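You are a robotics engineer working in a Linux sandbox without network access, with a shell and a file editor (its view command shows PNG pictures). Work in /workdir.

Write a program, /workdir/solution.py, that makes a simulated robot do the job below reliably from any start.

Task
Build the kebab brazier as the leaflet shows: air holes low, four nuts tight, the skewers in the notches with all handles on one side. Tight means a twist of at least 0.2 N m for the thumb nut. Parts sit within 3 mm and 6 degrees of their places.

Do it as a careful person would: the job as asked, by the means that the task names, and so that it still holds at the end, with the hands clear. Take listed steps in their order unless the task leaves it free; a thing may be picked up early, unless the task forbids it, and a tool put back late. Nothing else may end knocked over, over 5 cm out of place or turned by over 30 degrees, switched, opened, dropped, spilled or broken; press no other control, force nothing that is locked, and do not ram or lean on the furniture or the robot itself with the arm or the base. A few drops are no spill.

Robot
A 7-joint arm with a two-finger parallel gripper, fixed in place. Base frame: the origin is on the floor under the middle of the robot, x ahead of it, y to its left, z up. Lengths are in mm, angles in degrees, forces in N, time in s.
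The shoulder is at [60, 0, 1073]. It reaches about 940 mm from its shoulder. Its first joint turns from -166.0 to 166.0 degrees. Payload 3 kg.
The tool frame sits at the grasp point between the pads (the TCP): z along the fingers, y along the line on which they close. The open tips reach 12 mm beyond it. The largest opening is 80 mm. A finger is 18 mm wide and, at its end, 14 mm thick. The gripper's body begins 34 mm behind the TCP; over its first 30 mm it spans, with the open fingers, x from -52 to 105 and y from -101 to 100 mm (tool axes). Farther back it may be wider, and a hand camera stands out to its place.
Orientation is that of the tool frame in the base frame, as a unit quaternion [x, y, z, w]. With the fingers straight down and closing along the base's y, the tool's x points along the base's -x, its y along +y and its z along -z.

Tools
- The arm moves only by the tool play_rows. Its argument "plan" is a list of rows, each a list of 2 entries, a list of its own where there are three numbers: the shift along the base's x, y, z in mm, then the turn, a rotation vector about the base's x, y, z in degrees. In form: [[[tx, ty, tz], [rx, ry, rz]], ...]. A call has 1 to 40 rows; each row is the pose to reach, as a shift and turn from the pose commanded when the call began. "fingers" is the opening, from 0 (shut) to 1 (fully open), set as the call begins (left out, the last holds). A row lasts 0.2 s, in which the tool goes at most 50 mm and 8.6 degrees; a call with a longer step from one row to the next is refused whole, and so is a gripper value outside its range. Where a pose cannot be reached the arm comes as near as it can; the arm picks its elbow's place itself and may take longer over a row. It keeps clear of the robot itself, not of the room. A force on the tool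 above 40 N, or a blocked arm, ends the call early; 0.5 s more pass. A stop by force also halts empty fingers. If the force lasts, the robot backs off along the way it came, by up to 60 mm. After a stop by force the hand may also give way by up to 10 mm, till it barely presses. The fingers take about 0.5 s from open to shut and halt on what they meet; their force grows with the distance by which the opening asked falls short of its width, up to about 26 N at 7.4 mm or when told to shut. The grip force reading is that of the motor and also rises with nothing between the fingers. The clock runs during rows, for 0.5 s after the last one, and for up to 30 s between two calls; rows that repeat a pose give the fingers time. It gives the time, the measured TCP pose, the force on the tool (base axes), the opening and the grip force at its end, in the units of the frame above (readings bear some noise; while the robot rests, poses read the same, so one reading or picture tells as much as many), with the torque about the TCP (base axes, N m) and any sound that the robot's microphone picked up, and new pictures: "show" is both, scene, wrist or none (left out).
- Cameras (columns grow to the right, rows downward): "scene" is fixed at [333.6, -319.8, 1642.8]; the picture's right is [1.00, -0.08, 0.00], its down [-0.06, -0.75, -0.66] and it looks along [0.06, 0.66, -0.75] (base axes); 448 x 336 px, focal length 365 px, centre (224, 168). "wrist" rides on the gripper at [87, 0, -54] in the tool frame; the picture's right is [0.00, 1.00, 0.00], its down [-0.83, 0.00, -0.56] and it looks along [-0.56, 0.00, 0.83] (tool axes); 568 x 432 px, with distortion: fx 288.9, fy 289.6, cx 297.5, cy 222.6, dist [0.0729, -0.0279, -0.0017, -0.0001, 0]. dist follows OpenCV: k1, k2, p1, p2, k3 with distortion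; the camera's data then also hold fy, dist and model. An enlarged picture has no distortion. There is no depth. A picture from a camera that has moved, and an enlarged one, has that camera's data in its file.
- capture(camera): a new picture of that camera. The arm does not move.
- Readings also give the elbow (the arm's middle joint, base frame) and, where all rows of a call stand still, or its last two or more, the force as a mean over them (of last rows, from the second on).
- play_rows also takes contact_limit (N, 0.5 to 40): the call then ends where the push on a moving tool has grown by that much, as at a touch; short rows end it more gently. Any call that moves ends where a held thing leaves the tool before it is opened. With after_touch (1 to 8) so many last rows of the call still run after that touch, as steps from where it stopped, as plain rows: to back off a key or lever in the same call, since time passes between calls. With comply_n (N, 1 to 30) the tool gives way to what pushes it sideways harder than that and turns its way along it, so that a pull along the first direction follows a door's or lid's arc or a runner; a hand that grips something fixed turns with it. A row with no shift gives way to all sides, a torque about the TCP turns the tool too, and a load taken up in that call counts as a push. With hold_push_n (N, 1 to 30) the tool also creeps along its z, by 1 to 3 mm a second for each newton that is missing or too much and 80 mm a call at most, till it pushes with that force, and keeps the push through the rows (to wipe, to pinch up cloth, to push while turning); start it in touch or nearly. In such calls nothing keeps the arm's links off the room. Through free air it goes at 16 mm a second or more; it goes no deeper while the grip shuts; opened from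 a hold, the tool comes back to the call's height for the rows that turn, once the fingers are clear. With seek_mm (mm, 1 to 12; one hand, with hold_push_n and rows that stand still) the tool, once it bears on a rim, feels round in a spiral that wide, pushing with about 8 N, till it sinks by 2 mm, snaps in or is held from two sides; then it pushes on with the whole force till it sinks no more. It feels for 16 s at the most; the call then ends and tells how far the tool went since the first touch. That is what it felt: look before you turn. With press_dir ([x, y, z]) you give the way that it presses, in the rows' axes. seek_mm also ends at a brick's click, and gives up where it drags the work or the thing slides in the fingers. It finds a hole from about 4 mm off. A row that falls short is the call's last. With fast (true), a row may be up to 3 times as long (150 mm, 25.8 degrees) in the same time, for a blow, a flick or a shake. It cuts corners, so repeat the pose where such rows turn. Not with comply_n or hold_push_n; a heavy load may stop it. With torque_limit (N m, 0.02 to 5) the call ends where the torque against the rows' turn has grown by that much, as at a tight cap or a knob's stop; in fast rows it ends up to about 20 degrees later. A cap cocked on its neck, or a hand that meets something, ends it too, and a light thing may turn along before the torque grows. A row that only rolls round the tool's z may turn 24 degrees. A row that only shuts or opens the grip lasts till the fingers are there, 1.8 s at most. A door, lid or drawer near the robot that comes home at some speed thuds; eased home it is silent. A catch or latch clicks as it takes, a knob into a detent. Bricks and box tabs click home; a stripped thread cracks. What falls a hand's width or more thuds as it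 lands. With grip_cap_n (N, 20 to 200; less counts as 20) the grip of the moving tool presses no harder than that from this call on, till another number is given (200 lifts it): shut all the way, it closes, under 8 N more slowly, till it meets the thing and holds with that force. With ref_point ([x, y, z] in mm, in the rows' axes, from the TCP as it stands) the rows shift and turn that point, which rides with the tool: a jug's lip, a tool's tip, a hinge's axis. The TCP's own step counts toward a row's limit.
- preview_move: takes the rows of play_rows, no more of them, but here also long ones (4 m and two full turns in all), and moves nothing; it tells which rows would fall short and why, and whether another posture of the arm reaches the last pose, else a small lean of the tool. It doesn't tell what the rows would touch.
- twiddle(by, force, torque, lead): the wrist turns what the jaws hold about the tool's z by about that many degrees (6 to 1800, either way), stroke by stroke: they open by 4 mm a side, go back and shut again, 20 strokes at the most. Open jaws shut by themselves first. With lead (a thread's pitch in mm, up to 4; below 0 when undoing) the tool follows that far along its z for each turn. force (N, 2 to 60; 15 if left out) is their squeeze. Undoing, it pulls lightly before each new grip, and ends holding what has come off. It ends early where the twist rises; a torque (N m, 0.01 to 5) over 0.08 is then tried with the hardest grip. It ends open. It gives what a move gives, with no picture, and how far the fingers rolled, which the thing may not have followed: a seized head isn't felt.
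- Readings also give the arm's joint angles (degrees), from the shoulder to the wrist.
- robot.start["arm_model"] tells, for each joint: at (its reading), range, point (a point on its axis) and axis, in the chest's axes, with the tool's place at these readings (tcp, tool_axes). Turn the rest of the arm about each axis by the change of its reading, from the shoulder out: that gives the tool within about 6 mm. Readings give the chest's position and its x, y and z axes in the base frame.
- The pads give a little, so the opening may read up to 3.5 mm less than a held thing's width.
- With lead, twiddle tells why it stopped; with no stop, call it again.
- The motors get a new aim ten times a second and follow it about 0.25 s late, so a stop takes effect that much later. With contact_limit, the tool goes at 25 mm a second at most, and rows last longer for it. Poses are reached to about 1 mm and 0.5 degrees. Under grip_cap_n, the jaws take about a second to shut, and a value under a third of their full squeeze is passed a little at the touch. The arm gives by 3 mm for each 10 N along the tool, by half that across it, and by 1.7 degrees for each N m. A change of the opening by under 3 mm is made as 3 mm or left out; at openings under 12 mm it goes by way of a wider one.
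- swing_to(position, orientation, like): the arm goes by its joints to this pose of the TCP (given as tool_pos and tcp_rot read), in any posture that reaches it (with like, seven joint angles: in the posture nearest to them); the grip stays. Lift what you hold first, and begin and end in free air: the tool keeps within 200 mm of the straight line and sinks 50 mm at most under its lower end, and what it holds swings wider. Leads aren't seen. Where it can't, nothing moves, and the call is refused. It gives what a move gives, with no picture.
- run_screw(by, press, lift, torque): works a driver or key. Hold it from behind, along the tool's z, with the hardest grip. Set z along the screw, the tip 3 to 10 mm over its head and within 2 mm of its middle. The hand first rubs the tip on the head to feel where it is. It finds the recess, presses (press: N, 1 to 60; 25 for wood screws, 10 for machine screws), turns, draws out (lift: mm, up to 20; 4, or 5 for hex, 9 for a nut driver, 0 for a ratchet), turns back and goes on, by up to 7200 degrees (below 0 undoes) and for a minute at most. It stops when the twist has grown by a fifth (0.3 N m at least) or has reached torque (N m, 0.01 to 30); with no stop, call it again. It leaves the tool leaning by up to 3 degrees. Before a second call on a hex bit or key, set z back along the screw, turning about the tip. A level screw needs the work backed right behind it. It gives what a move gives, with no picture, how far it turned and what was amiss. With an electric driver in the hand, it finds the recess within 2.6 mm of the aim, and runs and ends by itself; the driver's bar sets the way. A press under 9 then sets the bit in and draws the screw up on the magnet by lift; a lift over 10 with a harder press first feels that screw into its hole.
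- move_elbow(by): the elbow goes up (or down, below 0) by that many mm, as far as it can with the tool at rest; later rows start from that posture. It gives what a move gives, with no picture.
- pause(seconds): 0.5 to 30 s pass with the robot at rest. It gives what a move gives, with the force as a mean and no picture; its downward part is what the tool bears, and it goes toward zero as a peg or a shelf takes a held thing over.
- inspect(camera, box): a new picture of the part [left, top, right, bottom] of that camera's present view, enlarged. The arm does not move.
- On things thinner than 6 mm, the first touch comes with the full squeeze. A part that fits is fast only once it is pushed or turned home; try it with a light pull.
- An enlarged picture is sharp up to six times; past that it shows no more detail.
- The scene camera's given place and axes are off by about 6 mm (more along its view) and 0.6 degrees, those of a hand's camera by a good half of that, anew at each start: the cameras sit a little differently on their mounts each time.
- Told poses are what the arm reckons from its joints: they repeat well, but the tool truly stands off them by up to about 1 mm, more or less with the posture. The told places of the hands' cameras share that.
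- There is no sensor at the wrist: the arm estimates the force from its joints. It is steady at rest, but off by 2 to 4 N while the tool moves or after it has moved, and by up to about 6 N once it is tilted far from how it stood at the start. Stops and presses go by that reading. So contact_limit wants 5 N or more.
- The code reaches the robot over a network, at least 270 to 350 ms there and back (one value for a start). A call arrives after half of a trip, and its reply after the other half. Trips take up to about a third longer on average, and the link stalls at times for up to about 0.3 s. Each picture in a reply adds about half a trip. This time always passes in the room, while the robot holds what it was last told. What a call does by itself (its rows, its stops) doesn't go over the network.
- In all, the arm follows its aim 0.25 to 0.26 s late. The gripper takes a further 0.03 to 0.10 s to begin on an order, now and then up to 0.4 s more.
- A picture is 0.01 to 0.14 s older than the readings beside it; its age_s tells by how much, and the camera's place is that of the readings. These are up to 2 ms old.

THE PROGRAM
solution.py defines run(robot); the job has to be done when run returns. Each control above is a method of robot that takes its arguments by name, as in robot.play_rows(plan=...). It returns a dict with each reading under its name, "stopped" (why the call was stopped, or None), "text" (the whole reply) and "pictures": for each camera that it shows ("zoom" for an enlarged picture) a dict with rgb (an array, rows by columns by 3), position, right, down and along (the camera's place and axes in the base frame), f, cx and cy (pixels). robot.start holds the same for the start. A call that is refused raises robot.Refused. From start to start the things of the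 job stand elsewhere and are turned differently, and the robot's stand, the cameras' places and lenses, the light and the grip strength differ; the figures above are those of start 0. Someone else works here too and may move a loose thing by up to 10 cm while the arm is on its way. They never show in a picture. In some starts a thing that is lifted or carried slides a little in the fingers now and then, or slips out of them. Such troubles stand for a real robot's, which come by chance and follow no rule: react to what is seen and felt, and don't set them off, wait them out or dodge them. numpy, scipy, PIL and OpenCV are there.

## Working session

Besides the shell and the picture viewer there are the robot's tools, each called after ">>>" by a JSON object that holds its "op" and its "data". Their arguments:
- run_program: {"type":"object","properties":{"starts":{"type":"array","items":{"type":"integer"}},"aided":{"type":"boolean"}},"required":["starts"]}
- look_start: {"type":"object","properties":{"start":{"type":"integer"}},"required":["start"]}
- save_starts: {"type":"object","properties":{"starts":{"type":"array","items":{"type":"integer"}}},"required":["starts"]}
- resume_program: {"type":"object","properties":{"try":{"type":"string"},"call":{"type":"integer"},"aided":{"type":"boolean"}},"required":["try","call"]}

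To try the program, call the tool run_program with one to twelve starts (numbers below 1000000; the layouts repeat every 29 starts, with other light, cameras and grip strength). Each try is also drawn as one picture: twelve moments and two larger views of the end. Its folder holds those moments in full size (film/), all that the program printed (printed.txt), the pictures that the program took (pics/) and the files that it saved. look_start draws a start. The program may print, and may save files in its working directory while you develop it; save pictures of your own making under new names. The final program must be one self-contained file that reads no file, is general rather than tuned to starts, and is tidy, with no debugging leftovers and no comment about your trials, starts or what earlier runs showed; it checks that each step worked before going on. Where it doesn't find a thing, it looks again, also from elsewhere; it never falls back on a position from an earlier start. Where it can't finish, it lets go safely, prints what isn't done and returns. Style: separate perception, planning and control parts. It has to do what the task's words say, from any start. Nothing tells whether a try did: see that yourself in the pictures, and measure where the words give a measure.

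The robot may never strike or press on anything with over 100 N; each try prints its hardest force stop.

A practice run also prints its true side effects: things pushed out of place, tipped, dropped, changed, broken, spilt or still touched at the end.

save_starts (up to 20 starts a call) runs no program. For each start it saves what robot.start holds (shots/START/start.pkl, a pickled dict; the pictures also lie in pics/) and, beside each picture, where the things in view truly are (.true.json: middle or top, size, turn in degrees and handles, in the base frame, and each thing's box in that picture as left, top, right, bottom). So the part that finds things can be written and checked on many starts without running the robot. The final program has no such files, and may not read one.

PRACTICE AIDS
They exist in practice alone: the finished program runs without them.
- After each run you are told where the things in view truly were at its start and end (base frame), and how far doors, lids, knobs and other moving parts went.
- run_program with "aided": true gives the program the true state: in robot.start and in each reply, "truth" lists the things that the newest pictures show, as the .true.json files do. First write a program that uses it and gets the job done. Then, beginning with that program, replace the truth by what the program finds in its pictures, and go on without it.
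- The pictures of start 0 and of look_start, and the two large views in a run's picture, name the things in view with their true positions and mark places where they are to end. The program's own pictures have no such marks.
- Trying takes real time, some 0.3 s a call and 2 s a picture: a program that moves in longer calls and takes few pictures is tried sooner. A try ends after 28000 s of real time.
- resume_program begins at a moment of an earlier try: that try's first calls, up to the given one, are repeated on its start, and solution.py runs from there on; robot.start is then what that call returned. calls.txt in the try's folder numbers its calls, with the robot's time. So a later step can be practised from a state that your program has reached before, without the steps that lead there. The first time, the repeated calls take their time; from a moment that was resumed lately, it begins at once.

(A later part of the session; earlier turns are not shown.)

```bash
cd /workdir && cat src/00_head.py src/20_parts.py src/30_camera.py
```

```text
"""Builds the kebab brazier of the leaflet. Lengths are in mm, angles in degrees, forces in N."""

from collections import namedtuple
from copy import copy
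from itertools import product

import cv2
import numpy as np
from scipy.ndimage import gaussian_filter1d, minimum_filter1d
from scipy.sparse.csgraph import dijkstra
from scipy.spatial import cKDTree
from scipy.spatial.transform import Rotation


class Setback(Exception):
    """Something did not work out; the suspects are the things that may no longer be where they were."""

    def __init__(self, reason, *suspects):
        super().__init__(reason)
        self.suspects = suspects
# ----------------------------------------------------------------------------
# The things of the job. Each has its origin under its middle and x along its length.
# ----------------------------------------------------------------------------

Feature = namedtuple("Feature", "shape colour")
Patch = namedtuple("Patch", "solid colour")
CORNERS = [(1, 1), (-1, 1), (-1, -1), (1, -1)]
ROD_X, ROD_Y, ROD_TOP = 115.0, 55.0, 100.0
FLOOR = 18.0
WALL = 62.0
NOTCH_PITCH = 38.0
SLOT_PITCH, SLOT_FLOOR = 42.0, 5.0
NUT_TRAVEL = 6.8


class Kind:
    """What one kind of thing takes up, and what shows of it.

    Its features show over the table, its details over the base, and its marks when it has fallen.
    """

    def __init__(self, name, solid, features, patches, folds=2, stances=(np.eye(4),), details=None, marks=None):
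        self.name = name
        self.solid = solid
        self.features = features
        self.details = details or features
        self.marks = marks or features
        self.patches = patches
        self.colours = [patch.colour for patch in patches]
        self.folds = folds
        self.stances = list(stances)
        corners = np.vstack(solid.corners())
        self.middle = (corners.min(0) + corners.max(0)) / 2
        self.size = np.ptp(corners, axis=0)
        self.skin = solid.skin(10.0 if self.size.max() > 300 else 5.0)

    def twins(self, frame):
        """The poses in which the thing looks the same."""
        return [frame @ turn(z=360 * index / self.folds) for index in range(self.folds)]

    def resting(self, attitude):
        """The thing in an attitude, with its middle over the origin and its lowest point at height 0."""
        corners = np.vstack([piece for feature in self.marks for piece in feature.shape])
        return shift(*-transform(attitude, self.middle)[:2], -transform(attitude, corners)[:, 2].min()) @ attitude


class Thing:
    """One thing. Its carrier is the base or the rack, if it sits in one; its stand is where it last rested."""

    def __init__(self, kind, frame, carrier=None):
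        self.kind = kind
        self.pose = self.home = self.stand = frame
        self.carrier = carrier
        self.fallen = self.tight = False
        self.failed_grips = []

    @property
    def centre(self):
        return transform(self.pose, self.kind.middle)

    @property
    def solid(self):
        return self.kind.solid.at(self.pose)

    @property
    def skin(self):
        return transform(self.pose, self.kind.skin)


def base_kind():
    tray = Solid.of((both(130.6), both(71), (13.7, 23.5)))
    rods = Solid.of(*[((ROD_X * x - 3, ROD_X * x + 3), (ROD_Y * y - 3, ROD_Y * y + 3), (FLOOR, ROD_TOP))
                      for x, y in CORNERS])
    rims = Solid.of(*[extent for side in (-1, 1) for extent in (
        (both(130.6), (side * 67.5, side * 71)[::side], (0, 23.5)), ((side * 127, side * 130.6)[::side], both(71), (0, 23.5)))])
    floor = Solid.of((both(130.6), both(71), (8, FLOOR)))
    return Kind("base", floor + rims + rods, [Feature(tray.corners(), BLACK)], [Patch(tray, BLACK)])


def post_kind():
    tops = [box((3.5, 9.7), (3.5, 9.7), [WALL]) * (x, y, 1) for x, y in CORNERS]
    block = np.vstack([box((5, 8.45), (5, 8.45), [0]), box((2.5, 10.95), (2.5, 10.95), (2.5, 59)), tops[0]])
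    sides = Feature([block * (x, y, 1) for x, y in CORNERS] + [lathe((5.7, 0), (5.7, 61))], RED)
    solid = Solid.of((both(11), both(11), (0, WALL)))
    return Kind("post", solid, [sides], [Patch(solid, RED)], folds=4, details=[sides, Feature(tops, MIRROR)])


def plate_kind(name, length, holes):
    solid = Solid.of((both(length / 2), both(1.25), (0, 60)))
    edge = box(both(length / 2), both(1.27), (59.9, 60))
    sheet = np.vstack([box(both(length / 2), both(1.27), (5, 60)), box(both(length / 2 - 2.5), both(1.27), [0])])
    row = Solid.of(*[((x - 3.5, x + 3.5), both(3.5), (8.5, 15.5)) for x in holes])
    holes = [transform(shift(x, 0, 12) @ turn(x=90), lathe((3.75, 0), sides=12)) for x in holes]
    return Kind(name, solid, [Feature([edge], STEEL), Feature([edge], MIRROR)], [Patch(row, HOLE)],
                details=[Feature([edge], MIRROR), Feature([sheet], MIRROR)],
                marks=[Feature([sheet], MIRROR), Feature(holes, MIRROR)])


def grate_kind():
    bars = Solid.of((both(100), both(42), (0, 12)))
    tops = [box((x - 2, x + 2), both(37.5), [12]) for x in range(-96, 97, 12)]
    sides = [box(both(100), (y - 2, y + 2), [12]) for y in both(40)]
    handle = [transform(shift(0, 0, 47) @ turn(y=90), lathe((4, -23), (4, 23), sides=8))]
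    handle += [np.vstack([lathe((4, 12), centre=(24 * side, 0), sides=8), lathe((4, 47), centre=(21 * side, 0), sides=8)])
               for side in (-1, 1)]
    return Kind("grate", bars + Solid.of((both(28), both(4), (12, 51))),
                [Feature(tops + sides, MIRROR), Feature(handle, MIRROR)], [Patch(bars, IRON), Patch(bars, BLACK)],
                details=[Feature(tops, SHEEN), Feature(sides + handle, MIRROR)])


def rail_kind():
    bar = Solid.of((both(127), both(11), (0, 6)))
    ends = np.r_[-102.5, NOTCH_PITCH * np.arange(-2, 3), 102.5]
    teeth = [np.vstack([box((left + 3.5, right - 3.5), both(3), (6, 13)), box((left + 7.5, right - 7.5), both(3), [18])])
             for left, right in zip(ends, ends[1:])]
    holes = [lathe((3.8, 6), centre=(x, 0), sides=12) for x in both(ROD_X)]
    whole = Feature(bar.corners() + teeth, BLACK)
    return Kind("rail", bar + Solid.of((both(99), both(3), (6, 18))), [whole], [Patch(bar, BLACK)],
                details=[Feature(bar.corners(), MIRROR), Feature(teeth, SHEEN)],
                marks=[whole, Feature(teeth + holes, MIRROR)])


def nut_kind():
    shape = [lathe((13.4, 14.5), (13.4, 24.7), (11, 26)), lathe((6.8, 0), (6.8, 15)), lathe((9, 0), (6.8, 4.5))]
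    head = Solid.of((both(13.5), both(8), (14.5, 26)), (both(8), both(13.5), (14.5, 26)))
    return Kind("nut", head + Solid.of((both(8), both(8), (0, 14.5))), [Feature(shape, BRASS)],
                [Patch(head, BRASS)], folds=24, details=[Feature(shape, MIRROR)])


def skewer_kind():
    """Unlike the others, a skewer has its origin on its axis. The point is at +x."""
    handle = Solid.of(((-120, -56), both(8), both(8)))
    blade = Solid.of(((-56, 120), both(2.5), both(2.5)))
    grip = transform(turn(y=90), lathe((5.8, -120), (7.75, -113.5), (7.75, -60.5), (6.8, -56)))
    steel = np.vstack([box((-56, 108), both(2.5), both(2.5)), [(120, 0, 0)]])
    stances = [shift(-90, 0, height) @ turn(y=dip) @ shift(90) for height, dip in ((9, 1.9), (24.5, 0), (13, -12))]
    return Kind("skewer", handle + blade, [Feature([grip], BROWN), Feature([steel], MIRROR)],
                [Patch(handle, BROWN)], 1, stances)


def rack_kind():
    bars = Solid.of(*[(both(114), (SLOT_PITCH * slot + side * 2.25, SLOT_PITCH * slot + side * 12)[::side], (0, 20))
                      for slot in (-1, 0, 1) for side in (-1, 1)])
    solid = bars + Solid.of((both(114), both(54), (0, SLOT_FLOOR)))
    tops = [corners[corners[:, 2] > 0] for corners in bars.corners()]
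    whole, middle_plate = Solid.of((both(114), both(54), (0, 20))), Solid.of((both(108), both(1.5), (64, 65)))
    return Kind("rack", solid, [Feature(solid.corners(), WOOD), Feature(tops, MIRROR)],
                [Patch(whole, WOOD), Patch(middle_plate, GLEAM)])


def rest_kind():
    bars = Solid.of(*[(both(104), (55 * side - 7, 55 * side + 7), (0, 22)) for side in (-1, 1)],
                    *[((86 * side - 7, 86 * side + 7), both(48), (0, 10)) for side in (-1, 1)])
    return Kind("skewer rest", bars, [Feature(bars.corners(), WOOD)], [Patch(bars, WOOD)])


def leaflet_kind():
    lean = turn(x=60)
    sheet = Solid.of((both(214), (0, 305), (-4, 0))).at(lean)
    figures = Solid.of(((65, 140), (33, 75), (0, 0)), ((-147, -57), (25, 80), (0, 0))).at(lean)
    face = transform(lean, box(both(214), (0, 305), [0]))
    return Kind("leaflet", sheet, [Feature([face], MIRROR)], [Patch(figures, INK)], folds=1)


BASE, POST, GRATE, RAIL, NUT, SKEWER = base_kind(), post_kind(), grate_kind(), rail_kind(), nut_kind(), skewer_kind()
LONG_PLATE, SHORT_PLATE = plate_kind("long plate", 216, range(-88, 89, 22)), plate_kind("short plate", 96, (-26, 0, 26))
PLATES = (LONG_PLATE, SHORT_PLATE)
RACK, REST, LEAFLET = rack_kind(), rest_kind(), leaflet_kind()
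RACK_LOAD = ([(LONG_PLATE, shift(0, y, SLOT_FLOOR)) for y in (0, SLOT_PITCH)]
             + [(SHORT_PLATE, shift(x, -SLOT_PITCH, SLOT_FLOOR)) for x in both(64)])

POST_TOP = FLOOR + WALL
SKEWER_OFFSET = 23.5
SEATS = {POST: [shift(ROD_X * x, ROD_Y * y, FLOOR) for x, y in CORNERS],
         LONG_PLATE: [shift(0, y, FLOOR) for y in both(ROD_Y)],
         SHORT_PLATE: [level_pose(x, 0, FLOOR, 90) for x in both(ROD_X)],
         GRATE: [shift(0, 0, FLOOR)],
         RAIL: [shift(0, y, POST_TOP) for y in both(ROD_Y)],
         NUT: [shift(ROD_X * x, ROD_Y * y, POST_TOP + 6) for x, y in CORNERS],
         SKEWER: [level_pose(NOTCH_PITCH * notch, -SKEWER_OFFSET, POST_TOP + 9, 90) for notch in range(-2, 3)]}
STEPS = list(SEATS)


def in_slot(kind, frame):
    """A plate's pose in the rack's frame, set squarely into the nearest slot."""
    x, y, _ = transform(frame, kind.middle)
    return shift(x, y - wrap(y, SLOT_PITCH), SLOT_FLOOR) @ kind.resting(pose(rotation=np.round(frame[:3, :3])))


def pad_solid(opening):
    return Solid.of(*[(both(9), (side * opening / 2, side * (opening / 2 + 9.1))[::side], (-4.7, 10.05))
                      for side in (-1, 1)])


def finger_solid(opening):
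    half = opening / 2
    return Solid.of(*[extent for side in (-1, 1) for extent in (
        (both(9), (side * half, side * (half + 14))[::side], (-5, 12)),
        (both(9), (side * (half + 5), side * (half + 21))[::side], (-15, -5)),
        (both(10), (side * (half + 5), side * (half + 26))[::side], (-34, -15)))])


HAND_BODY = Solid.of((both(24), both(101), (-50, -34)), (both(32), both(101), (-105, -50)),
                     ((-52, -30), both(16), (-72, -35)), ((72, 110), both(16), (-80, -46)),
                     ((30, 80), both(10), (-95, -60)), (both(55), both(55), (-260, -105)))
# ----------------------------------------------------------------------------
# Perception: pictures, and the fit of a known shape to its outline in them
# ----------------------------------------------------------------------------

class View:
    """A straightened, balanced picture with its camera's pose and what of the hand is in the way."""

    def __init__(self, picture, correction=np.eye(4), balance=np.ones(3), hand=NOTHING):
        self.focal = np.array([picture["f"], picture.get("fy", picture["f"])], float)
        self.centre = np.array([picture["cx"], picture["cy"]], float) - 0.5
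        self.size = np.array(picture["rgb"].shape[1::-1])
        self.matrix = np.r_[np.c_[np.diag(self.focal), self.centre], [UP]]
        columns, rows = cv2.initUndistortRectifyMap(self.matrix, np.array(picture.get("dist", np.zeros(5)), float),
                                                    None, self.matrix, tuple(self.size), cv2.CV_32FC1)
        straight = cv2.remap(picture["rgb"], columns, rows, cv2.INTER_CUBIC, borderMode=cv2.BORDER_REPLICATE)
        self.rgb = straight.astype(np.float32) * np.float32(balance)
        self.valid = (columns > 1) & (columns < self.size[0] - 2) & (rows > 1) & (rows < self.size[1] - 2)
        left, _, right = np.linalg.svd(np.array([picture["right"], picture["down"], picture["along"]], float).T)
        self.told = pose(picture["position"], left @ right)
        self.pose = self.told @ correction
        self.hand = hand
        self.cues = {}

    @property
    def position(self):
        return self.pose[:3, 3]

    def measured(self, measure):
        return measure(cv2.GaussianBlur(self.rgb, (0, 0), 0.7)).astype(np.float32)

    def cue(self, measure):
        if measure not in self.cues:
            self.cues[measure] = self.measured(measure)
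        return self.cues[measure]

    def pixels(self, local):
        return local[..., :2] / np.maximum(local[..., 2:], 1e-3) * self.focal + self.centre

    def project(self, points):
        return self.pixels(transform(inverse(self.pose), points))

    def rays(self, pixels):
        """Directions in the camera's frame, 1 deep."""
        return np.c_[(np.reshape(pixels, (-1, 2)) - self.centre) / self.focal, np.ones(np.size(pixels) // 2)]

    def at_height(self, pixels, height):
        rays = self.rays(pixels) @ self.pose[:3, :3].T
        return self.position + rays * ((height - self.position[2]) / np.minimum(rays[:, 2], -1e-3))[:, None]

    def pixel_size(self, point):
        return float(np.linalg.norm(point - self.position) / self.focal[0])

    def mask(self, solid):
        """The pixels that a solid covers."""
        image = np.zeros(self.rgb.shape[:2], np.uint8)
        for corners in map(rim, solid.at(inverse(self.pose)).corners()):
            if corners is not None:
                cv2.fillConvexPoly(image, np.round(np.clip(self.pixels(corners), -3e4, 3e4)).astype(np.int32), 1)
        return image

    def clear(self):
        """1 where the picture shows the room, 0 where it shows the hand or nothing."""
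        if "clear" not in self.cues:
            blocked = cv2.dilate(self.mask(self.hand), np.ones((5, 5), np.uint8)) > 0
            self.cues["clear"] = (self.valid & ~blocked).astype(np.float32)
        return self.cues["clear"]


def sample(image, pixels):
    """Interpolated values at pixels; 0 outside of the picture."""
    pixels = np.atleast_2d(np.float32(np.clip(pixels, -100, 1e4)))
    if not pixels.size:
        return np.zeros(pixels.shape[:-1] + image.shape[2:])
    values = cv2.remap(image, pixels.reshape(len(pixels), -1, 2), None, cv2.INTER_LINEAR)
    return values.reshape(pixels.shape[:-1] + image.shape[2:])


def rim(piece, near=8.0):
    """The corners, in order, of the outline of a convex piece that is given in a camera's frame."""
    ahead, behind = piece[piece[:, 2] >= near], piece[piece[:, 2] < near]
    if len(ahead) and len(behind):
        share = (ahead[:, None, 2:] - near) / (ahead[:, None, 2:] - behind[None, :, 2:])
        ahead = np.vstack([ahead, (ahead[:, None] * (1 - share) + behind[None] * share).reshape(-1, 3)])
    if len(ahead) < 3:
        return None
    order = cv2.convexHull((1000 * ahead[:, :2] / ahead[:, 2:]).astype(np.float32), returnPoints=False)[:, 0]
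    return ahead[order] if len(order) > 2 else None


def outline(view, shape, frame, others=NOTHING, spacing=4.0):
    """Points of a shape's visible outline (in its own frame), their pixels and outward normals."""
    to_camera = inverse(view.pose) @ frame
    rims = [corners for corners in map(rim, placed(to_camera, shape)) if corners is not None]
    flats = [view.pixels(corners) for corners in rims]
    sides = [np.roll(flat, -1, 0) - flat for flat in flats]
    outwards = [unit(np.c_[side[:, 1], -side[:, 0]]) for side in sides]
    points, normals, owners = [np.zeros((0, 3))], [np.zeros((0, 2))], [np.zeros(0)]
    for index, (corners, side) in enumerate(zip(rims, sides)):
        run = np.r_[0, np.cumsum(np.linalg.norm(side, axis=1))]
        marks = np.arange(min(spacing, run[-1]) / 2, run[-1], spacing)
        first = np.clip(np.searchsorted(run, marks) - 1, 0, None)
        start, end = corners[first], np.roll(corners, -1, 0)[first]
        share = ((marks - run[first]) / np.diff(run)[first])[:, None]
        share = share / end[:, 2:] / (share / end[:, 2:] + (1 - share) / start[:, 2:])
        points.append(start + (end - start) * share)
        normals.append(outwards[index][first])
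        owners.append(np.full(len(marks), index))
    points, normals, owners = map(np.concatenate, (points, normals, owners))
    pixels = view.pixels(points)
    keep = sample(view.clear(), pixels[:, None] + normals[:, None] * [[-3], [3]]).min(1, initial=1) > 0.99
    for index, (flat, outward) in enumerate(zip(flats, outwards)):
        keep &= (owners == index) | np.any((pixels + 2.5 * normals) @ outward.T > np.sum(flat * outward, 1), axis=1)
    keep[keep] = ~others.hides(view.position, transform(view.pose, points[keep]), 1.0)
    return transform(inverse(to_camera), points[keep]), pixels[keep], normals[keep]


def find_edges(view, colour, pixels, normals, reach):
    """How far along each normal the colour ends, in pixels; NaN where no edge shows."""
    if not len(pixels):
        return np.zeros(0)
    steps = np.arange(-np.ceil(reach) - 4, np.ceil(reach) + 4.1, 0.5)
    lines = pixels[:, None] + normals[:, None] * steps[None, :, None]
    if colour is MIRROR:
        slopes = gaussian_filter1d(sample(view.cue(logarithm), lines), 2.0, axis=1, order=1)
        drop = 7.0 * np.linalg.norm(slopes + 1.5 * (slopes - slopes.mean(2, keepdims=True)), axis=2)
    else:
        drop = -6.5 * gaussian_filter1d(sample(view.cue(colour.contrast), lines), 2.0, axis=1, order=1)
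    usable = minimum_filter1d(sample(view.clear(), lines), 9, axis=1) > 0.99
    peaks = usable & (np.abs(steps) <= reach) & (drop >= np.roll(drop, 1, 1)) & (drop >= np.roll(drop, -1, 1))
    strength = np.where(peaks, drop, 0) * (1 - 0.4 * np.abs(steps) / reach)
    best = np.clip(strength.argmax(1), 8, len(steps) - 9)
    rows = np.arange(len(best))[:, None]
    found = strength.max(1) > 0.12

    # Colour ratios are not linear in the blur, so the edge itself is placed by plain intensity.
    window = sample(view.rgb, lines)[rows, best[:, None] + np.arange(-8, 9)]
    contrast = unit(window[:, 2:5].mean(1) - window[:, 12:15].mean(1))
    slope = -gaussian_filter1d(np.einsum("nsc,nc->ns", window, contrast), 1.4, axis=1, order=1)
    peak = slope[:, 5:12].argmax(1) + 5
    before, at, after = slope[rows, peak[:, None] + np.arange(-1, 2)].T
    fraction = np.clip(0.5 * (before - after) / np.minimum(before - 2 * at + after, -1e-6), -1, 1)
    return np.where(found, steps[best] + 0.5 * (peak - 8 + fraction), np.nan)


Edges = namedtuple("Edges", "points pixels normals")


class Fit(namedtuple("Fit", "pose count tried")):
    """A pose, with the number of outline points that agree with it and of those that should show."""

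    @property
    def support(self):
        return self.count / max(self.tried, 1)


def merit(fit):
    return fit.count * fit.support ** 2


def match_outline(view, features, frame, reach, others=NOTHING):
    """The edges near the expected outlines, and the number of outline points that were tried."""
    matches, tried = [], 0
    for feature in features:
        points, pixels, normals = outline(view, feature.shape, frame, others)
        offsets = find_edges(view, feature.colour, pixels, normals, reach)
        good = np.isfinite(offsets)
        matches.append((points[good], (pixels + normals * offsets[:, None])[good], normals[good]))
        tried += len(points)
    return Edges(*map(np.vstack, zip(*matches))), tried


def edge_errors(view, to_camera, edges):
    return np.sum((view.pixels(transform(to_camera, edges.points)) - edges.pixels) * edges.normals, axis=1)


def robust_solve(errors, start, spread, scale, rounds=4):
    """Gauss-Newton with outliers weighted down and a prior of that spread about zero."""
    values = np.array(start, float)
    prior = 1.0 / np.asarray(spread, float) ** 2
    error = errors(values)
    jacobian = np.stack([(errors(values + 0.01 * axis) - error) / 0.01 for axis in np.eye(len(values))], 1)
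    for _ in range(rounds):
        weighted = jacobian.T / (1 + (error / scale) ** 2) ** 2 / max(scale, 1.0) ** 2
        values -= np.linalg.solve(weighted @ jacobian + np.diag(prior), weighted @ error + prior * values)
        error = errors(values)
    return values


def fit_pose(views, features, guess, spread, search, pivot=np.eye(4), others=NOTHING):
    """Refine a thing's pose from its outlines.

    spread is the expected error of the guess along and about the axes of pivot (a frame on the
    thing), 0 where it is exact. search is how far off, in mm, the outline may lie at first.
    """
    spread = np.asarray(spread, float)
    free = spread > 0

    def moved(values):
        step = np.zeros(6)
        step[free] = values
        return guess @ pivot @ nudge(step) @ inverse(pivot)

    def errors(values):
        frame = moved(values)
        return np.concatenate([edge_errors(view, camera @ frame, edges)
                               for view, camera, (edges, _) in zip(views, cameras, matches)])

    cameras = [inverse(view.pose) for view in views]
    grains = [view.pixel_size(transform(guess, pivot[:3, 3])) for view in views]
    finest = min(grains, default=1.0)
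    values = np.zeros(free.sum())
    for reach in np.geomspace(max(search / finest, 3.0), 2.5, 2 + int(np.log2(1 + search / finest))):
        matches = [match_outline(view, features, moved(values), max(reach * finest / grain, 2.5), others)
                   for view, grain in zip(views, grains)]
        tried = sum(count for _, count in matches)
        if sum(len(edges.points) for edges, _ in matches) < 6:
            return Fit(guess, 0, tried)
        values = robust_solve(errors, values, spread[free], max(0.55 * reach, 0.8))
    return Fit(moved(values), int(np.sum(np.abs(errors(values)) < max(1.2, 0.7 / finest))), tried)
```

```bash
cd /workdir && cat src/55_grips.py src/60_planner.py
```

```text
# ----------------------------------------------------------------------------
# Planning: the ways to take each thing, and the ways to set it down short of its seat
# ----------------------------------------------------------------------------

Grip = namedtuple("Grip", "tool width cost exact sink")
PITCHES = (0, 6, -6, 13, -13, 21, -21, 32, 45)
FINE_PITCHES = (*PITCHES, 17, -17, 26, -26, 38)
TURNING_PITCHES = (0, 10, -10, 20, -20, -26, 30, -35, 38, 45, -45)


def grips(width, spots, pitches=PITCHES, rolls=(0,), yaws=(0,), exact=True):
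    """Grips in a thing's own frame: at each spot (x, height of the fingertips, cost) with each lean of the tool.

    Only an exact grip serves to put the thing in its seat; the others serve to set it aside.
    """
    found = []
    for (x, tips, cost), pitch, roll, yaw in product(spots, pitches, rolls, yaws):
        tool = downward((x, 0, 0), yaw, pitch, roll)
        rise = tips - transform(tool, box(both(9), [0], [12]))[:, 2].min()
        found.append(Grip(shift(z=rise) @ tool, width, cost + abs(pitch) / 5 + abs(roll) / 2, exact, 0.0))
    return found


def turning_grips(lying, width, spots, sink=0.0):
    """Grips on a thing that lies otherwise than it should; the hand goes on by sink if it touches nothing."""
    return [grip._replace(tool=inverse(lying) @ grip.tool, cost=10 + grip.cost / 2, sink=sink)
            for grip in grips(width, spots, TURNING_PITCHES, yaws=(0, 180), exact=False)]


def plate_grips(kind, spots, high):
    """By the faces at the top edge, or by the two long edges where the plate lies flat."""
    flat, overturned, along = kind.resting(turn(x=90)), kind.resting(turn(x=180)), (0, 25, -25)
    return (grips(3, spots, PITCHES[:7]) + grips(3, [spots[0], high], (32, -32, 45, -45), exact=False)
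            + turning_grips(flat, 60, [(x, -4, abs(x) / 4) for x in along])
            + turning_grips(flat, 60, [(x, 0.7, 8 + abs(x) / 4) for x in along], sink=2.5)
            + turning_grips(overturned, 3, [(0, 44, 0)]))


GRIPS = {POST: grips(22, [(0, 42, 0), (0, 45, 4)], FINE_PITCHES)
         + grips(22, [(0, 48, 12)], FINE_PITCHES, exact=False)
         + grips(31, [(0, 42, 14), (0, 46, 18)], FINE_PITCHES, yaws=(22, -22, 45), exact=False)
         + turning_grips(POST.resting(turn(y=90)), 22, [(14, 3, 0), (0, 3, 4), (20, 8, 6), (-18, 6, 12)])
         + turning_grips(POST.resting(turn(y=180)), 22, [(0, 42, 0)]),
         LONG_PLATE: plate_grips(LONG_PLATE, [(27, 42, 0), (36, 42, 3)], (0, 42, 3)),
         SHORT_PLATE: plate_grips(SHORT_PLATE, [(0, 44, 0)], (24, 44, 3)),
         GRATE: grips(8, [(0, 35, 0)]) + grips(8, [(0, 41, 8)], exact=False),
         RAIL: grips(6, [(0, 8, 0)]) + grips(6, [(19, 9, 12), (-19, 9, 12)], exact=False)
         + turning_grips(shift(0, 3, 11) @ turn(x=90), 6, [(0, 16, 0)]),
         NUT: grips(26, [(0, 14, 0)], [0]) + grips(26, [(0, 14, 0)], FINE_PITCHES[1:], exact=False)
         + turning_grips(NUT.resting(turn(y=90)), 26, [(6, 4, 0), (6, 8, 4)])
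         + turning_grips(NUT.resting(turn(y=180)), 26, [(0, 1.5, 0), (0, 5, 8)]),
         SKEWER: grips(16, [(-70, -6, 0), (-90, -6, 5), (-105, -6, 10)], PITCHES, (0, 10, -10, 20, -20), (0, 180))
         + grips(5, [(5, -6, 10), (-35, -5, 13), (45, -6, 13), (5, -4.5, 14), (45, -3.2, 20)], PITCHES, (0,), (0, 180))}
TOW_GRIPS = grips(3, [(0, 26, 0)], [0]) + grips(3, [(0, 38, 2), (30, 38, 8)], PITCHES[:5])

Halt = namedtuple("Halt", "rank site release rest")
TABLE, SLOT, WALLS = "table", "slot of the rack", "top of the walls"


def halt(kind, rank, release, rest=None, site=TABLE):
    """Let go in one attitude, a thing comes to rest in another; rank is how many more halts it may need."""
    return Halt(rank, site, kind.resting(release), kind.resting(release if rest is None else rest))


HALTS = {POST: [halt(POST, 0, turn()), halt(POST, 1, turn(y=90))],
         GRATE: [halt(GRATE, 0, turn())],
         RAIL: [halt(RAIL, 0, turn()), halt(RAIL, 0, turn(x=50), turn(), WALLS), halt(RAIL, 1, turn(x=90))],
         NUT: [halt(NUT, 0, turn()), halt(NUT, 0, turn(y=15), turn()),
               *[halt(NUT, 1, turn(y=tilt), turn(y=73)) for tilt in (73, 90, 108)], halt(NUT, 2, turn(y=180))],
         SKEWER: [halt(SKEWER, 0, SKEWER.stances[0])],
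         **{kind: [halt(kind, 0, turn(), site=SLOT), halt(kind, 1, turn(y=90), site=SLOT), halt(kind, 2, turn(x=90))]
            for kind in PLATES}}
# ----------------------------------------------------------------------------
# Planning: which thing to take, how, and by what way
# ----------------------------------------------------------------------------

Hold = namedtuple("Hold", "frame tool opening cost")
Plan = namedtuple("Plan", "action thing grip pick place outcome cost")
SEAT, PARK, TURN, TOW, TIGHTEN = "seat", "park", "turn", "tow", "tighten"
APPROACH = 40.0


def first(options):
    return next(filter(None, options), None)


def backed(tool, length):
    """Where the hand comes from on its way to a grip: from above, or along its fingers if it leans far over."""
    back = UP if lean_of(tool) < 47 else -tool[:3, 2]
    return pose(length * unit(back - (back @ tool[:3, 1]) * tool[:3, 1])) @ tool


def is_under(lower, upper):
    return np.linalg.norm((upper - lower)[:2, 3]) < 2


class Obstacles:
    """The table and the things on it."""

    HORIZON = 15.0

    def __init__(self, scene, *without):
        self.clouds = [np.ascontiguousarray(thing.skin.T) for thing in scene.things if thing not in without]
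        self.lows = np.array([cloud.min(1) for cloud in self.clouds]) - self.HORIZON
        self.highs = np.array([cloud.max(1) for cloud in self.clouds]) + self.HORIZON
        self.table = scene.table

    def gap(self, solid, with_table=True):
        corners = np.vstack(solid.corners())
        low, high = corners.min(0), corners.max(0)
        gaps = [self.HORIZON, low[2] - self.table if with_table else np.inf]
        for index in np.flatnonzero(np.all((self.lows < high) & (self.highs > low), axis=1)):
            cloud = self.clouds[index]
            near = np.all((cloud > low[:, None] - self.HORIZON) & (cloud < high[:, None] + self.HORIZON), axis=0)
            gaps.append(solid.gap(cloud[:, near]))
        return min(gaps)


class TableMap:
    """How far each spot lies from the nearest thing, and how far within the ground that is known to be table."""

    CELL = 4.0

    def __init__(self, scene, *without):
        self.table = scene.table
        self.origin = scene.ground.min(0) - 10 * self.CELL
        inside = np.zeros(((scene.ground.max(0) - self.origin) / self.CELL + 10).astype(int)[::-1], np.uint8)
        cv2.fillConvexPoly(inside, np.int32(self.cells(scene.ground)), 1)
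        free = np.ones_like(inside)
        taken = np.int32(self.cells(np.hstack(Obstacles(scene, *without).clouds).T))
        taken = taken[np.all((taken >= 0) & (taken < inside.shape[::-1]), axis=1)]
        free[taken[:, 1], taken[:, 0]] = 0
        self.rooms = cv2.distanceTransform(free, cv2.DIST_L2, 3) * self.CELL * inside
        self.depths = cv2.distanceTransform(inside, cv2.DIST_L2, 3) * self.CELL

    def cells(self, points):
        return (points[..., :2] - self.origin) / self.CELL

    def room(self, points):
        return sample(self.rooms, self.cells(points))

    def depth(self, points):
        return sample(self.depths, self.cells(points))

    def free_spots(self, stride):
        spots = np.argwhere(self.rooms[::stride, ::stride] > 15)[:, ::-1] * stride * self.CELL + self.origin
        return np.c_[spots, np.full(len(spots), self.table)]


class Planner:
    CRUISE = 135.0
    HANDLING = 6.0
    AWKWARD = 20.0
    TOW_LIMIT = 40.0
    LEANS = (0, 2.5, -2.5, 5, -5, 7.5, -7.5)
    PICK_SLACKS = (20.0, 15.0, 10.0)
    RELEASE_SLACKS = (13.0, 9.0)

    def __init__(self, kinematics, scene):
        self.kinematics = kinematics
        self.scene = scene

    def aloft(self, tool, load=NOTHING):
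        """The pose straight over another in which hand and load clear all that stands on the table."""
        solid = (HAND_BODY + finger_solid(40) + load).at(tool)
        return shift(z=self.scene.table + max(self.CRUISE, self.scene.top + 15) - lowest(solid)) @ tool

    def is_handy(self, tool):
        """Whether a pose is worth trying at all."""
        return (lean_of(tool) < 92 and roll_of(tool) < 42 and self.kinematics.slack(tool) > 0
                and lowest(HAND_BODY.at(tool)) > self.scene.table + 3)

    def strain(self, tool):
        """How near a pose takes the arm to its limits; None if beyond them."""
        joints = self.kinematics.solve(tool)
        if joints is None:
            return None
        return (3 * ramp(self.kinematics.leeway(joints), 3 * Kinematics.JOINT_MARGIN, 0).sum() + abs(joints[2]) / 15
                + 5 * ramp(self.kinematics.slack(tool), 15, 0))

    def try_hold(self, kind, frame, grip, obstacles, slacks):
        """The hand on a thing that lies at a pose, if it gets there and away again."""
        tool = frame @ grip.tool
        if not self.is_handy(tool):
            return None
        ready = backed(tool, APPROACH)
        body = obstacles.gap(Solid.union(HAND_BODY.at(each) for each in (tool, backed(tool, 25), shift(z=60) @ ready)))
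        if body < 3:
            return None
        way = [tool, backed(tool, 25), shift(z=30) @ ready]
        gaps = {slack: obstacles.gap(Solid.union(finger_solid(grip.width + slack).at(each) for each in way))
                for slack in slacks}
        slack = max(slacks, key=lambda each: min(gaps[each], each / 2) + each / 100)
        if gaps[slack] < 0.5 - grip.sink:
            return None
        load = kind.solid.at(inverse(grip.tool))
        tops = [self.aloft(each, load) for each in ([tool] if is_under(tool, ready) else [tool, ready])]
        body = min(body, *(obstacles.gap(HAND_BODY.at(top)) for top in tops))
        strains = [self.strain(each) for each in [tool] + tops] if body >= 3 else [None]
        if None in strains:
            return None
        cost = (max(strains) + 12 * ramp(body, 11, 3) ** 2 + 12 * ramp(gaps[slack], 4.5, 0.5) ** 2
                + 6 * ramp(lean_of(tool), 47, 90) + roll_of(tool) / 10)
        return Hold(frame, tool, grip.width + slack, cost)

    def hold(self, kind, frame, grip, obstacles, slacks, leans=(0,)):
        """The best hold on any of a thing's twins; a plate may lean a little in its slot."""
        best = None
        for lean, twin in product(leans, kind.twins(frame)):
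            leaning = twin @ turn(x=lean)
            if (best is None or best.cost > max(abs(lean), 0.5)) and (not lean or tilt_of(leaning) < 7.5):
                hold = self.try_hold(kind, leaning, grip, obstacles, slacks)
                if hold is not None and (best is None or hold.cost + abs(lean) < best.cost):
                    best = hold._replace(cost=hold.cost + abs(lean))
        return best

    def pick(self, thing, grip, obstacles):
        """The best hold on a thing as it lies. The jaws square up a rail on its side, or a plate that is pinched."""
        frame, roll = thing.pose, np.degrees(np.arctan2(thing.pose[2, 1], thing.pose[2, 2]))
        squaring = turn(x=90 * np.sign(roll) - roll)
        if thing.kind is RAIL and abs(roll) > 90:
            frame = frame @ about((0, 7 * np.sign(roll), 3), squaring)
        elif grip.sink and abs(abs(roll) - 90) < 14:
            frame = frame @ about((0, 0, 60 * (abs(roll) > 90)), squaring)
        slotted = thing.carrier is not None and thing.carrier.kind is RACK and tilt_of(frame) < 12
        hold = self.hold(thing.kind, frame, grip, obstacles, self.PICK_SLACKS, self.LEANS if slotted else (0,))
        doubt = (8 * sum(grip is failed for failed in thing.failed_grips)
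                 + 30 * (thing.kind is SKEWER and thing.fallen and grip.width > 10))
        return hold and hold._replace(cost=hold.cost + doubt)

    def direct(self, thing):
        """The best way to take a thing straight to a free seat, or None."""
        around, rest, best = Obstacles(self.scene), Obstacles(self.scene, thing), None
        seats = self.free_seats(thing.kind, [other for other in self.scene.loose(thing.kind) if other is not thing])
        for grip in sorted(GRIPS[thing.kind], key=lambda each: each.cost):
            if best is not None and grip.cost + 2 >= best.cost:
                break
            pick = self.pick(thing, grip, around) if grip.exact else None
            for rank, seat in enumerate(seats if pick else ()):
                cost = grip.cost + pick.cost + 5 * rank
                if best is None or cost < best.cost:
                    place = self.hold(thing.kind, seat, grip, rest, self.RELEASE_SLACKS)
                    if place is not None and (best is None or cost + place.cost < best.cost):
                        outcome = Thing(thing.kind, place.frame, self.scene.base)
                        best = Plan(SEAT, thing, grip, pick, place, outcome, cost + place.cost)
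        return best

    def free_seats(self, kind, waiting=()):
        """The seats that are still empty, those farthest from the waiting things first."""
        return sorted(self.scene.vacant(kind),
                      key=lambda seat: -min((distance(seat, thing.pose) for thing in waiting), default=0))

    def slack_nuts(self):
        return [nut for nut in self.scene.of_kind(NUT) if nut.carrier is self.scene.base and not nut.tight]

    def is_open(self, step):
        return bool(self.scene.vacant(step) or step is NUT and self.slack_nuts())

    def next_move(self, step):
        """The next thing to do toward a step, or None if the arm can get at none of its things."""
        begun = len(self.scene.vacant(step)) < len(SEATS[step])
        return (first(map(self.tightening, self.slack_nuts())) or self.tidying(step)
                or not begun and (self.clearing(step) or self.towing(step)) or self.seating(step)
                or first(map(self.aside, self.scene.loose(step))) or self.towing(step) or self.unblocking(step))

    def seating(self, step):
        """What to put in next: an easy thing, and one near the base before the work is in its way."""
        return min(filter(None, map(self.direct, self.scene.loose(step))), default=None,
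                   key=lambda plan: plan.cost + 50 * self.is_covered(plan.thing)
                   + distance(plan.thing.pose, self.scene.base.pose) / 25)

    def tightening(self, nut):
        hold = self.hold(NUT, nut.pose, GRIPS[NUT][0], Obstacles(self.scene, nut), self.RELEASE_SLACKS)
        return hold and Plan(TIGHTEN, nut, GRIPS[NUT][0], hold, hold, nut, hold.cost)

    def tidying(self, step):
        """A way to take up what has fallen: a thing of this step, or any that lies on the work."""
        strays = [thing for thing in self.scene.loose(*STEPS)
                  if thing.fallen and thing.kind is step or self.scene.is_over_base(thing)]
        return first(thing.kind is step and self.direct(thing) or self.aside(thing) for thing in strays)

    def unblocking(self, step):
        """A way to set aside what keeps the hand from a thing of a step."""
        return first(self.aside(other) for thing, other in product(self.scene.loose(step), self.scene.loose(*STEPS))
                     if other is not thing and other.solid.gap(thing.skin.T) < 110
                     and self.supposing([other]).prospect(thing) < np.inf)

    def supposing(self, gone=(), added=()):
        return Planner(self.kinematics, self.scene.supposing(gone, added))

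    def at_step(self, kind):
        """A planner for the time when the steps before one are done."""
        earlier = STEPS[:STEPS.index(kind)]
        return self.supposing(self.scene.loose(*earlier), [Thing(each, seat, self.scene.base) for each in earlier
                                                           for seat in self.free_seats(each)])

    def outlook(self, thing):
        """What it will cost to take a thing straight to its seat, as the last of its step."""
        others = [other for other in self.scene.loose(thing.kind) if other is not thing]
        seated = [Thing(thing.kind, seat, self.scene.base) for seat in self.free_seats(thing.kind, [thing])[:len(others)]]
        plan = self.at_step(thing.kind).supposing(others, seated).direct(thing)
        return np.inf if plan is None else plan.cost

    def prospect(self, thing, rank=np.inf):
        """The same, with halts below a rank on the way if need be."""
        cost = self.outlook(thing)
        plan = self.aside(thing, rank) if cost == np.inf and (thing.fallen or thing.carrier is None) else None
        return cost if plan is None else plan.cost + self.HANDLING

    def clearing(self, step):
        """A way to set aside a thing that the work of a step would hem in, or None."""
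        later = STEPS[STEPS.index(step) + 1:]
        for thing in self.scene.loose(*later):
            if thing.carrier is None and self.scene.base.solid.gap(thing.skin.T) < 130:
                cost = self.outlook(thing)
                now = self.aside(thing) if cost > self.AWKWARD else None
                if now is not None and now.cost + self.HANDLING < cost:
                    then = self.at_step(later[0]).aside(thing)
                    if then is None or then.cost > now.cost + 4:
                        return now
        return None

    def berths(self, thing, stance, count=14):
        """Some free spots on the table for a thing in a stance, the roomiest first."""
        chart = TableMap(self.scene, thing)
        spots = chart.free_spots(3)
        away = np.linalg.norm((spots - self.scene.base.centre)[:, :2], axis=1)
        radii = np.linalg.norm((spots - self.kinematics.shoulder)[:, :2], axis=1)
        appeal = (40 * ramp(away, 120, 240) - np.maximum(np.abs(radii - 590) - 110, 0)
                  - 50 * ramp(chart.depth(spots), 70, 0))
        footprint = spread_out(transform(stance, thing.kind.skin), 30)
        yaws = np.arange(0, 360 / min(thing.kind.folds, 4) if tilt_of(stance) < 1 else 360, 22.5)
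        rooms = np.array([chart.room(spots[:, None] + transform(turn(z=yaw), footprint)).min(1) for yaw in yaws])
        worth = np.where(rooms > 14, np.minimum(rooms, 60) + appeal, -np.inf)
        for _ in range(count):
            way, spot = np.unravel_index(worth.argmax(), worth.shape)
            if np.isinf(worth[way, spot]):
                return
            yield level_pose(*spots[spot], yaws[way])
            worth[np.ix_(np.abs(wrap(yaws - yaws[way])) < 50, np.linalg.norm(spots - spots[spot], axis=1) < 50)] = -np.inf

    def sites(self, thing, stop):
        """The spots for a halt, the most promising first."""
        if stop.site is TABLE:
            return self.berths(thing, stop.release)
        if stop.site is WALLS:
            bearers = [self.scene.base] + [each for each in self.scene.of_kind(*PLATES) if each.carrier is self.scene.base]
            spots = [level_pose(0, y, FLOOR + 60, yaw) for y, yaw in product((0, 12, -12), (0, 180)) if len(bearers) > 4]
        else:
            room = (RACK.size[0] - np.ptp(transform(stop.release, thing.kind.skin)[:, 0])) / 2 - 5
            bearers = [self.scene.rack]
            spots = [level_pose(x, SLOT_PITCH * slot, SLOT_FLOOR, yaw)
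                     for x, slot, yaw in product(spaced(-room, room, 45) if room > 5 else [0], (-1, 0, 1), (0, 180))]
        others = Obstacles(self.scene, thing, *bearers)
        spots = [spot for spot in (bearers[0].pose @ spot for spot in spots)
                 if others.gap(thing.kind.solid.at(spot @ stop.release), with_table=False) > 6]
        return sorted(spots, key=lambda spot: self.kinematics.radius(spot[:3, 3]))

    def aside(self, thing, rank=np.inf):
        """A way to set a thing down, turned over if need be, that brings it nearer to its seat; or None."""
        around = Obstacles(self.scene)
        picks = [(grip, self.pick(thing, grip, around)) for grip in GRIPS[thing.kind]]
        picks = sorted(((grip, pick) for grip, pick in picks if pick), key=lambda entry: entry[0].cost + entry[1].cost)
        return first(self.halting(thing, picks, stop) for stop in HALTS[thing.kind] if picks and stop.rank < rank)

    def halting(self, thing, picks, stop):
        """The best way to one kind of halt with one of some picks, or None."""
        kind, rest, best = thing.kind, Obstacles(self.scene, thing), None
        plain = stop is HALTS[kind][0] and stop.site is TABLE
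        for spot in self.sites(thing, stop):
            usable = [(grip, pick) for grip, pick in picks
                      if any(self.is_handy(twin @ grip.tool) for twin in kind.twins(spot @ stop.release))][:24]
            places = [(grip, pick, self.hold(kind, spot @ stop.release, grip, rest, self.RELEASE_SLACKS))
                      for grip, pick in usable]
            ways = [(grip.cost + pick.cost + place.cost, grip, pick, place) for grip, pick, place in places if place]
            cost, grip, pick, place = min(ways, default=(np.inf, None, None, None), key=lambda way: way[0])
            if cost < (np.inf if best is None else best.cost):
                outcome = Thing(kind, place.frame if plain else spot @ stop.rest,
                                self.scene.rack if stop.site is SLOT else None)
                outcome.fallen = not plain
                onward = self.supposing([thing], [outcome]).prospect(outcome, stop.rank)
                if cost + onward < (np.inf if best is None else best.cost):
                    best = Plan(PARK if plain else TURN, thing, grip, pick, place, outcome, cost + onward)
                    if cost + onward < usable[0][0].cost + usable[0][1].cost + (6 if plain else 20 + 30 * stop.rank):
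                        break
        return best

    def towing(self, step):
        """A way to draw the rack nearer by one of its plates, if it stands too far or in the way; or None."""
        rack = self.scene.rack
        plates = [plate for plate in self.scene.riders(rack) if tilt_of(plate.pose) < 12]
        wanted = [thing for thing in self.scene.loose(step)
                  if rack.solid.gap(thing.skin.T) < 100 and self.prospect(thing) > (25 if thing in plates else 60)]
        if not wanted:
            return None
        limit = self.TOW_LIMIT - distance(rack.pose, rack.home)
        inward = -rack.pose[:3, 1] * np.sign(rack.pose[:3, 1] @ (rack.centre - self.kinematics.shoulder))
        around, rest = Obstacles(self.scene), Obstacles(self.scene, rack, *plates)
        firm = Obstacles(self.scene, rack, *plates, *self.scene.loose(GRATE, RAIL))
        picks = [(plate, grip, self.pick(plate, grip, around)) for plate, grip in product(plates, TOW_GRIPS)]
        plans = []
        for length in np.arange(10, limit + 1, 5):
            pull = pose(inward * length)
            if firm.gap(rack.solid.at(pull), with_table=False) < 3:
                break
            moved = Thing(RACK, pull @ rack.pose)
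            riders = {plate: Thing(plate.kind, pull @ plate.pose, moved) for plate in plates}
            planner = self.supposing([rack, *plates], [moved, *riders.values()])
            onward = max(planner.prospect(riders.get(thing, thing)) for thing in wanted)
            onward += length / 5 + 8 * (rest.gap(rack.solid.at(pull), with_table=False) < 3)
            for plate, grip, pick in picks if onward < np.inf else ():
                place = pick and self.try_hold(plate.kind, pull @ pick.frame, grip, rest, self.RELEASE_SLACKS)
                if place:
                    lever = abs((plate.centre - rack.centre) @ rack.pose[:3, 0])
                    plans.append(Plan(TOW, plate, grip, pick, place, riders[plate],
                                      grip.cost + pick.cost + onward + lever / 3))
        return min(plans, default=None, key=lambda plan: plan.cost)

    def is_covered(self, thing):
        """Whether another thing lies over it."""
        over = Solid.union(thing.solid.grown(-2).at(shift(z=height)) for height in (12, 24, 36))
        return any(over.contains(other.skin).any() for other in self.scene.things
                   if other is not thing and other.kind not in (BASE, RACK, REST, LEAFLET)
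                   and np.linalg.norm(other.centre - thing.centre) < 250)

    def route(self, joints, goal, load, opening):
        """The stops of a way through free air."""
        hand, obstacles = HAND_BODY + finger_solid(opening) + load, Obstacles(self.scene)
        start = self.kinematics.forward(joints)
        needed = min(10.0, obstacles.gap(hand.at(start)) - 2, obstacles.gap(hand.at(goal)) - 2)

        def is_free(stops):
            postures = [joints] + [self.kinematics.solve(stop) for stop in stops]
            if any(posture is None for posture in postures):
                return False
            return all(obstacles.gap(hand.at(tool)) >= needed for before, after in zip(postures, postures[1:])
                       for tool in self.kinematics.way(before, after, 5))

        def drawn_in(tool, rise):
            inward = max(self.kinematics.radius(tool[:3, 3]) - 580, 0) * heading(self.kinematics.azimuth(tool[:3, 3]))
            return pose(rise * UP - inward) @ tool

        for stops in ([goal], [drawn_in(goal, 40), goal], [drawn_in(start, 40), goal],
                      *[[drawn_in(start, rise), drawn_in(goal, rise), goal] for rise in (40, 110, 190)]):
            if is_free(stops):
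                return stops
        raise Setback("there is no free way for the arm")

    def safe_line(self, start, end, width):
        """The corners of a line over bare table, well within its edges, along which a thing does no harm if it falls."""
        chart = TableMap(self.scene)
        spots = np.vstack([end, start, chart.free_spots(12)])[:, :2]
        steps = spots[None] - spots[:, None]
        points = spots[:, None, None] + steps[:, :, None] * spaced(0.02, 0.98, 0.04)[:, None]
        radii = np.linalg.norm(points - self.kinematics.shoulder[:2], axis=-1)
        risks = (1 + 6 * ramp(chart.depth(points), 80, 0) + 5 * ramp(chart.room(points) - width / 2, 35, 0)
                 + 8 * ramp(np.abs(radii - 560), 170, 230))
        onward = dijkstra(risks.mean(2) * np.linalg.norm(steps, axis=2) + 30, indices=0, return_predecessors=True)[1]
        line = [1]
        while line[-1]:
            line.append(onward[line[-1]])
        return spots[line]

    def low_way(self, joints, goal, load, opening):
        """Close-set poses that carry a load to a goal no higher than need be; None if there is no such way."""
        corners, last = np.vstack(load.corners()), self.kinematics.solve(goal)
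        if last is None:
            return None
        middle, reach = corners.mean(0), np.linalg.norm(corners, axis=1).max()
        hand, obstacles = HAND_BODY + finger_solid(opening), Obstacles(self.scene)
        swaying = hand + load.grown(5 + reach / 16)
        line = self.safe_line(transform(self.kinematics.forward(joints), middle), transform(goal, middle), min(reach, 100))
        run = np.r_[0, np.cumsum(np.linalg.norm(np.diff(line, axis=0), axis=1))]
        way = []
        for share in spaced(0, 1, 1 / max(run[-1] / 20, np.abs(last - joints).max() / 4, 1)):
            spot = np.array([*(np.interp(share * run[-1], run, column) for column in line.T), self.scene.table])
            tool = self.kinematics.forward(joints + share * (last - joints))
            tool = turn(z=self.kinematics.azimuth(spot) - self.kinematics.azimuth(transform(tool, middle))) @ tool
            tool = self.aloft(pose(spot - transform(tool, middle)) @ tool, load)
            if obstacles.gap((hand + load).at(tool)) < 8:
                return None
            while obstacles.gap(swaying.at(shift(z=-8) @ tool)) >= 12:
                tool = shift(z=-8) @ tool
            way.append(tool)
        heights = np.array([tool[2, 3] for tool in way])
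        heights[[0, -1]] = np.maximum(heights[[0, -1]], (self.kinematics.forward(joints)[2, 3], goal[2, 3]))
        apart = np.abs(np.subtract.outer(*2 * [np.arange(len(way))]))
        eased = np.max(heights - 24 * np.maximum(apart - 1, 0), axis=1)
        way = [shift(z=height - tool[2, 3]) @ tool for tool, height in zip(way, eased)]
        return way if all(self.kinematics.solve(tool) is not None for tool in way[::3]) else None
```

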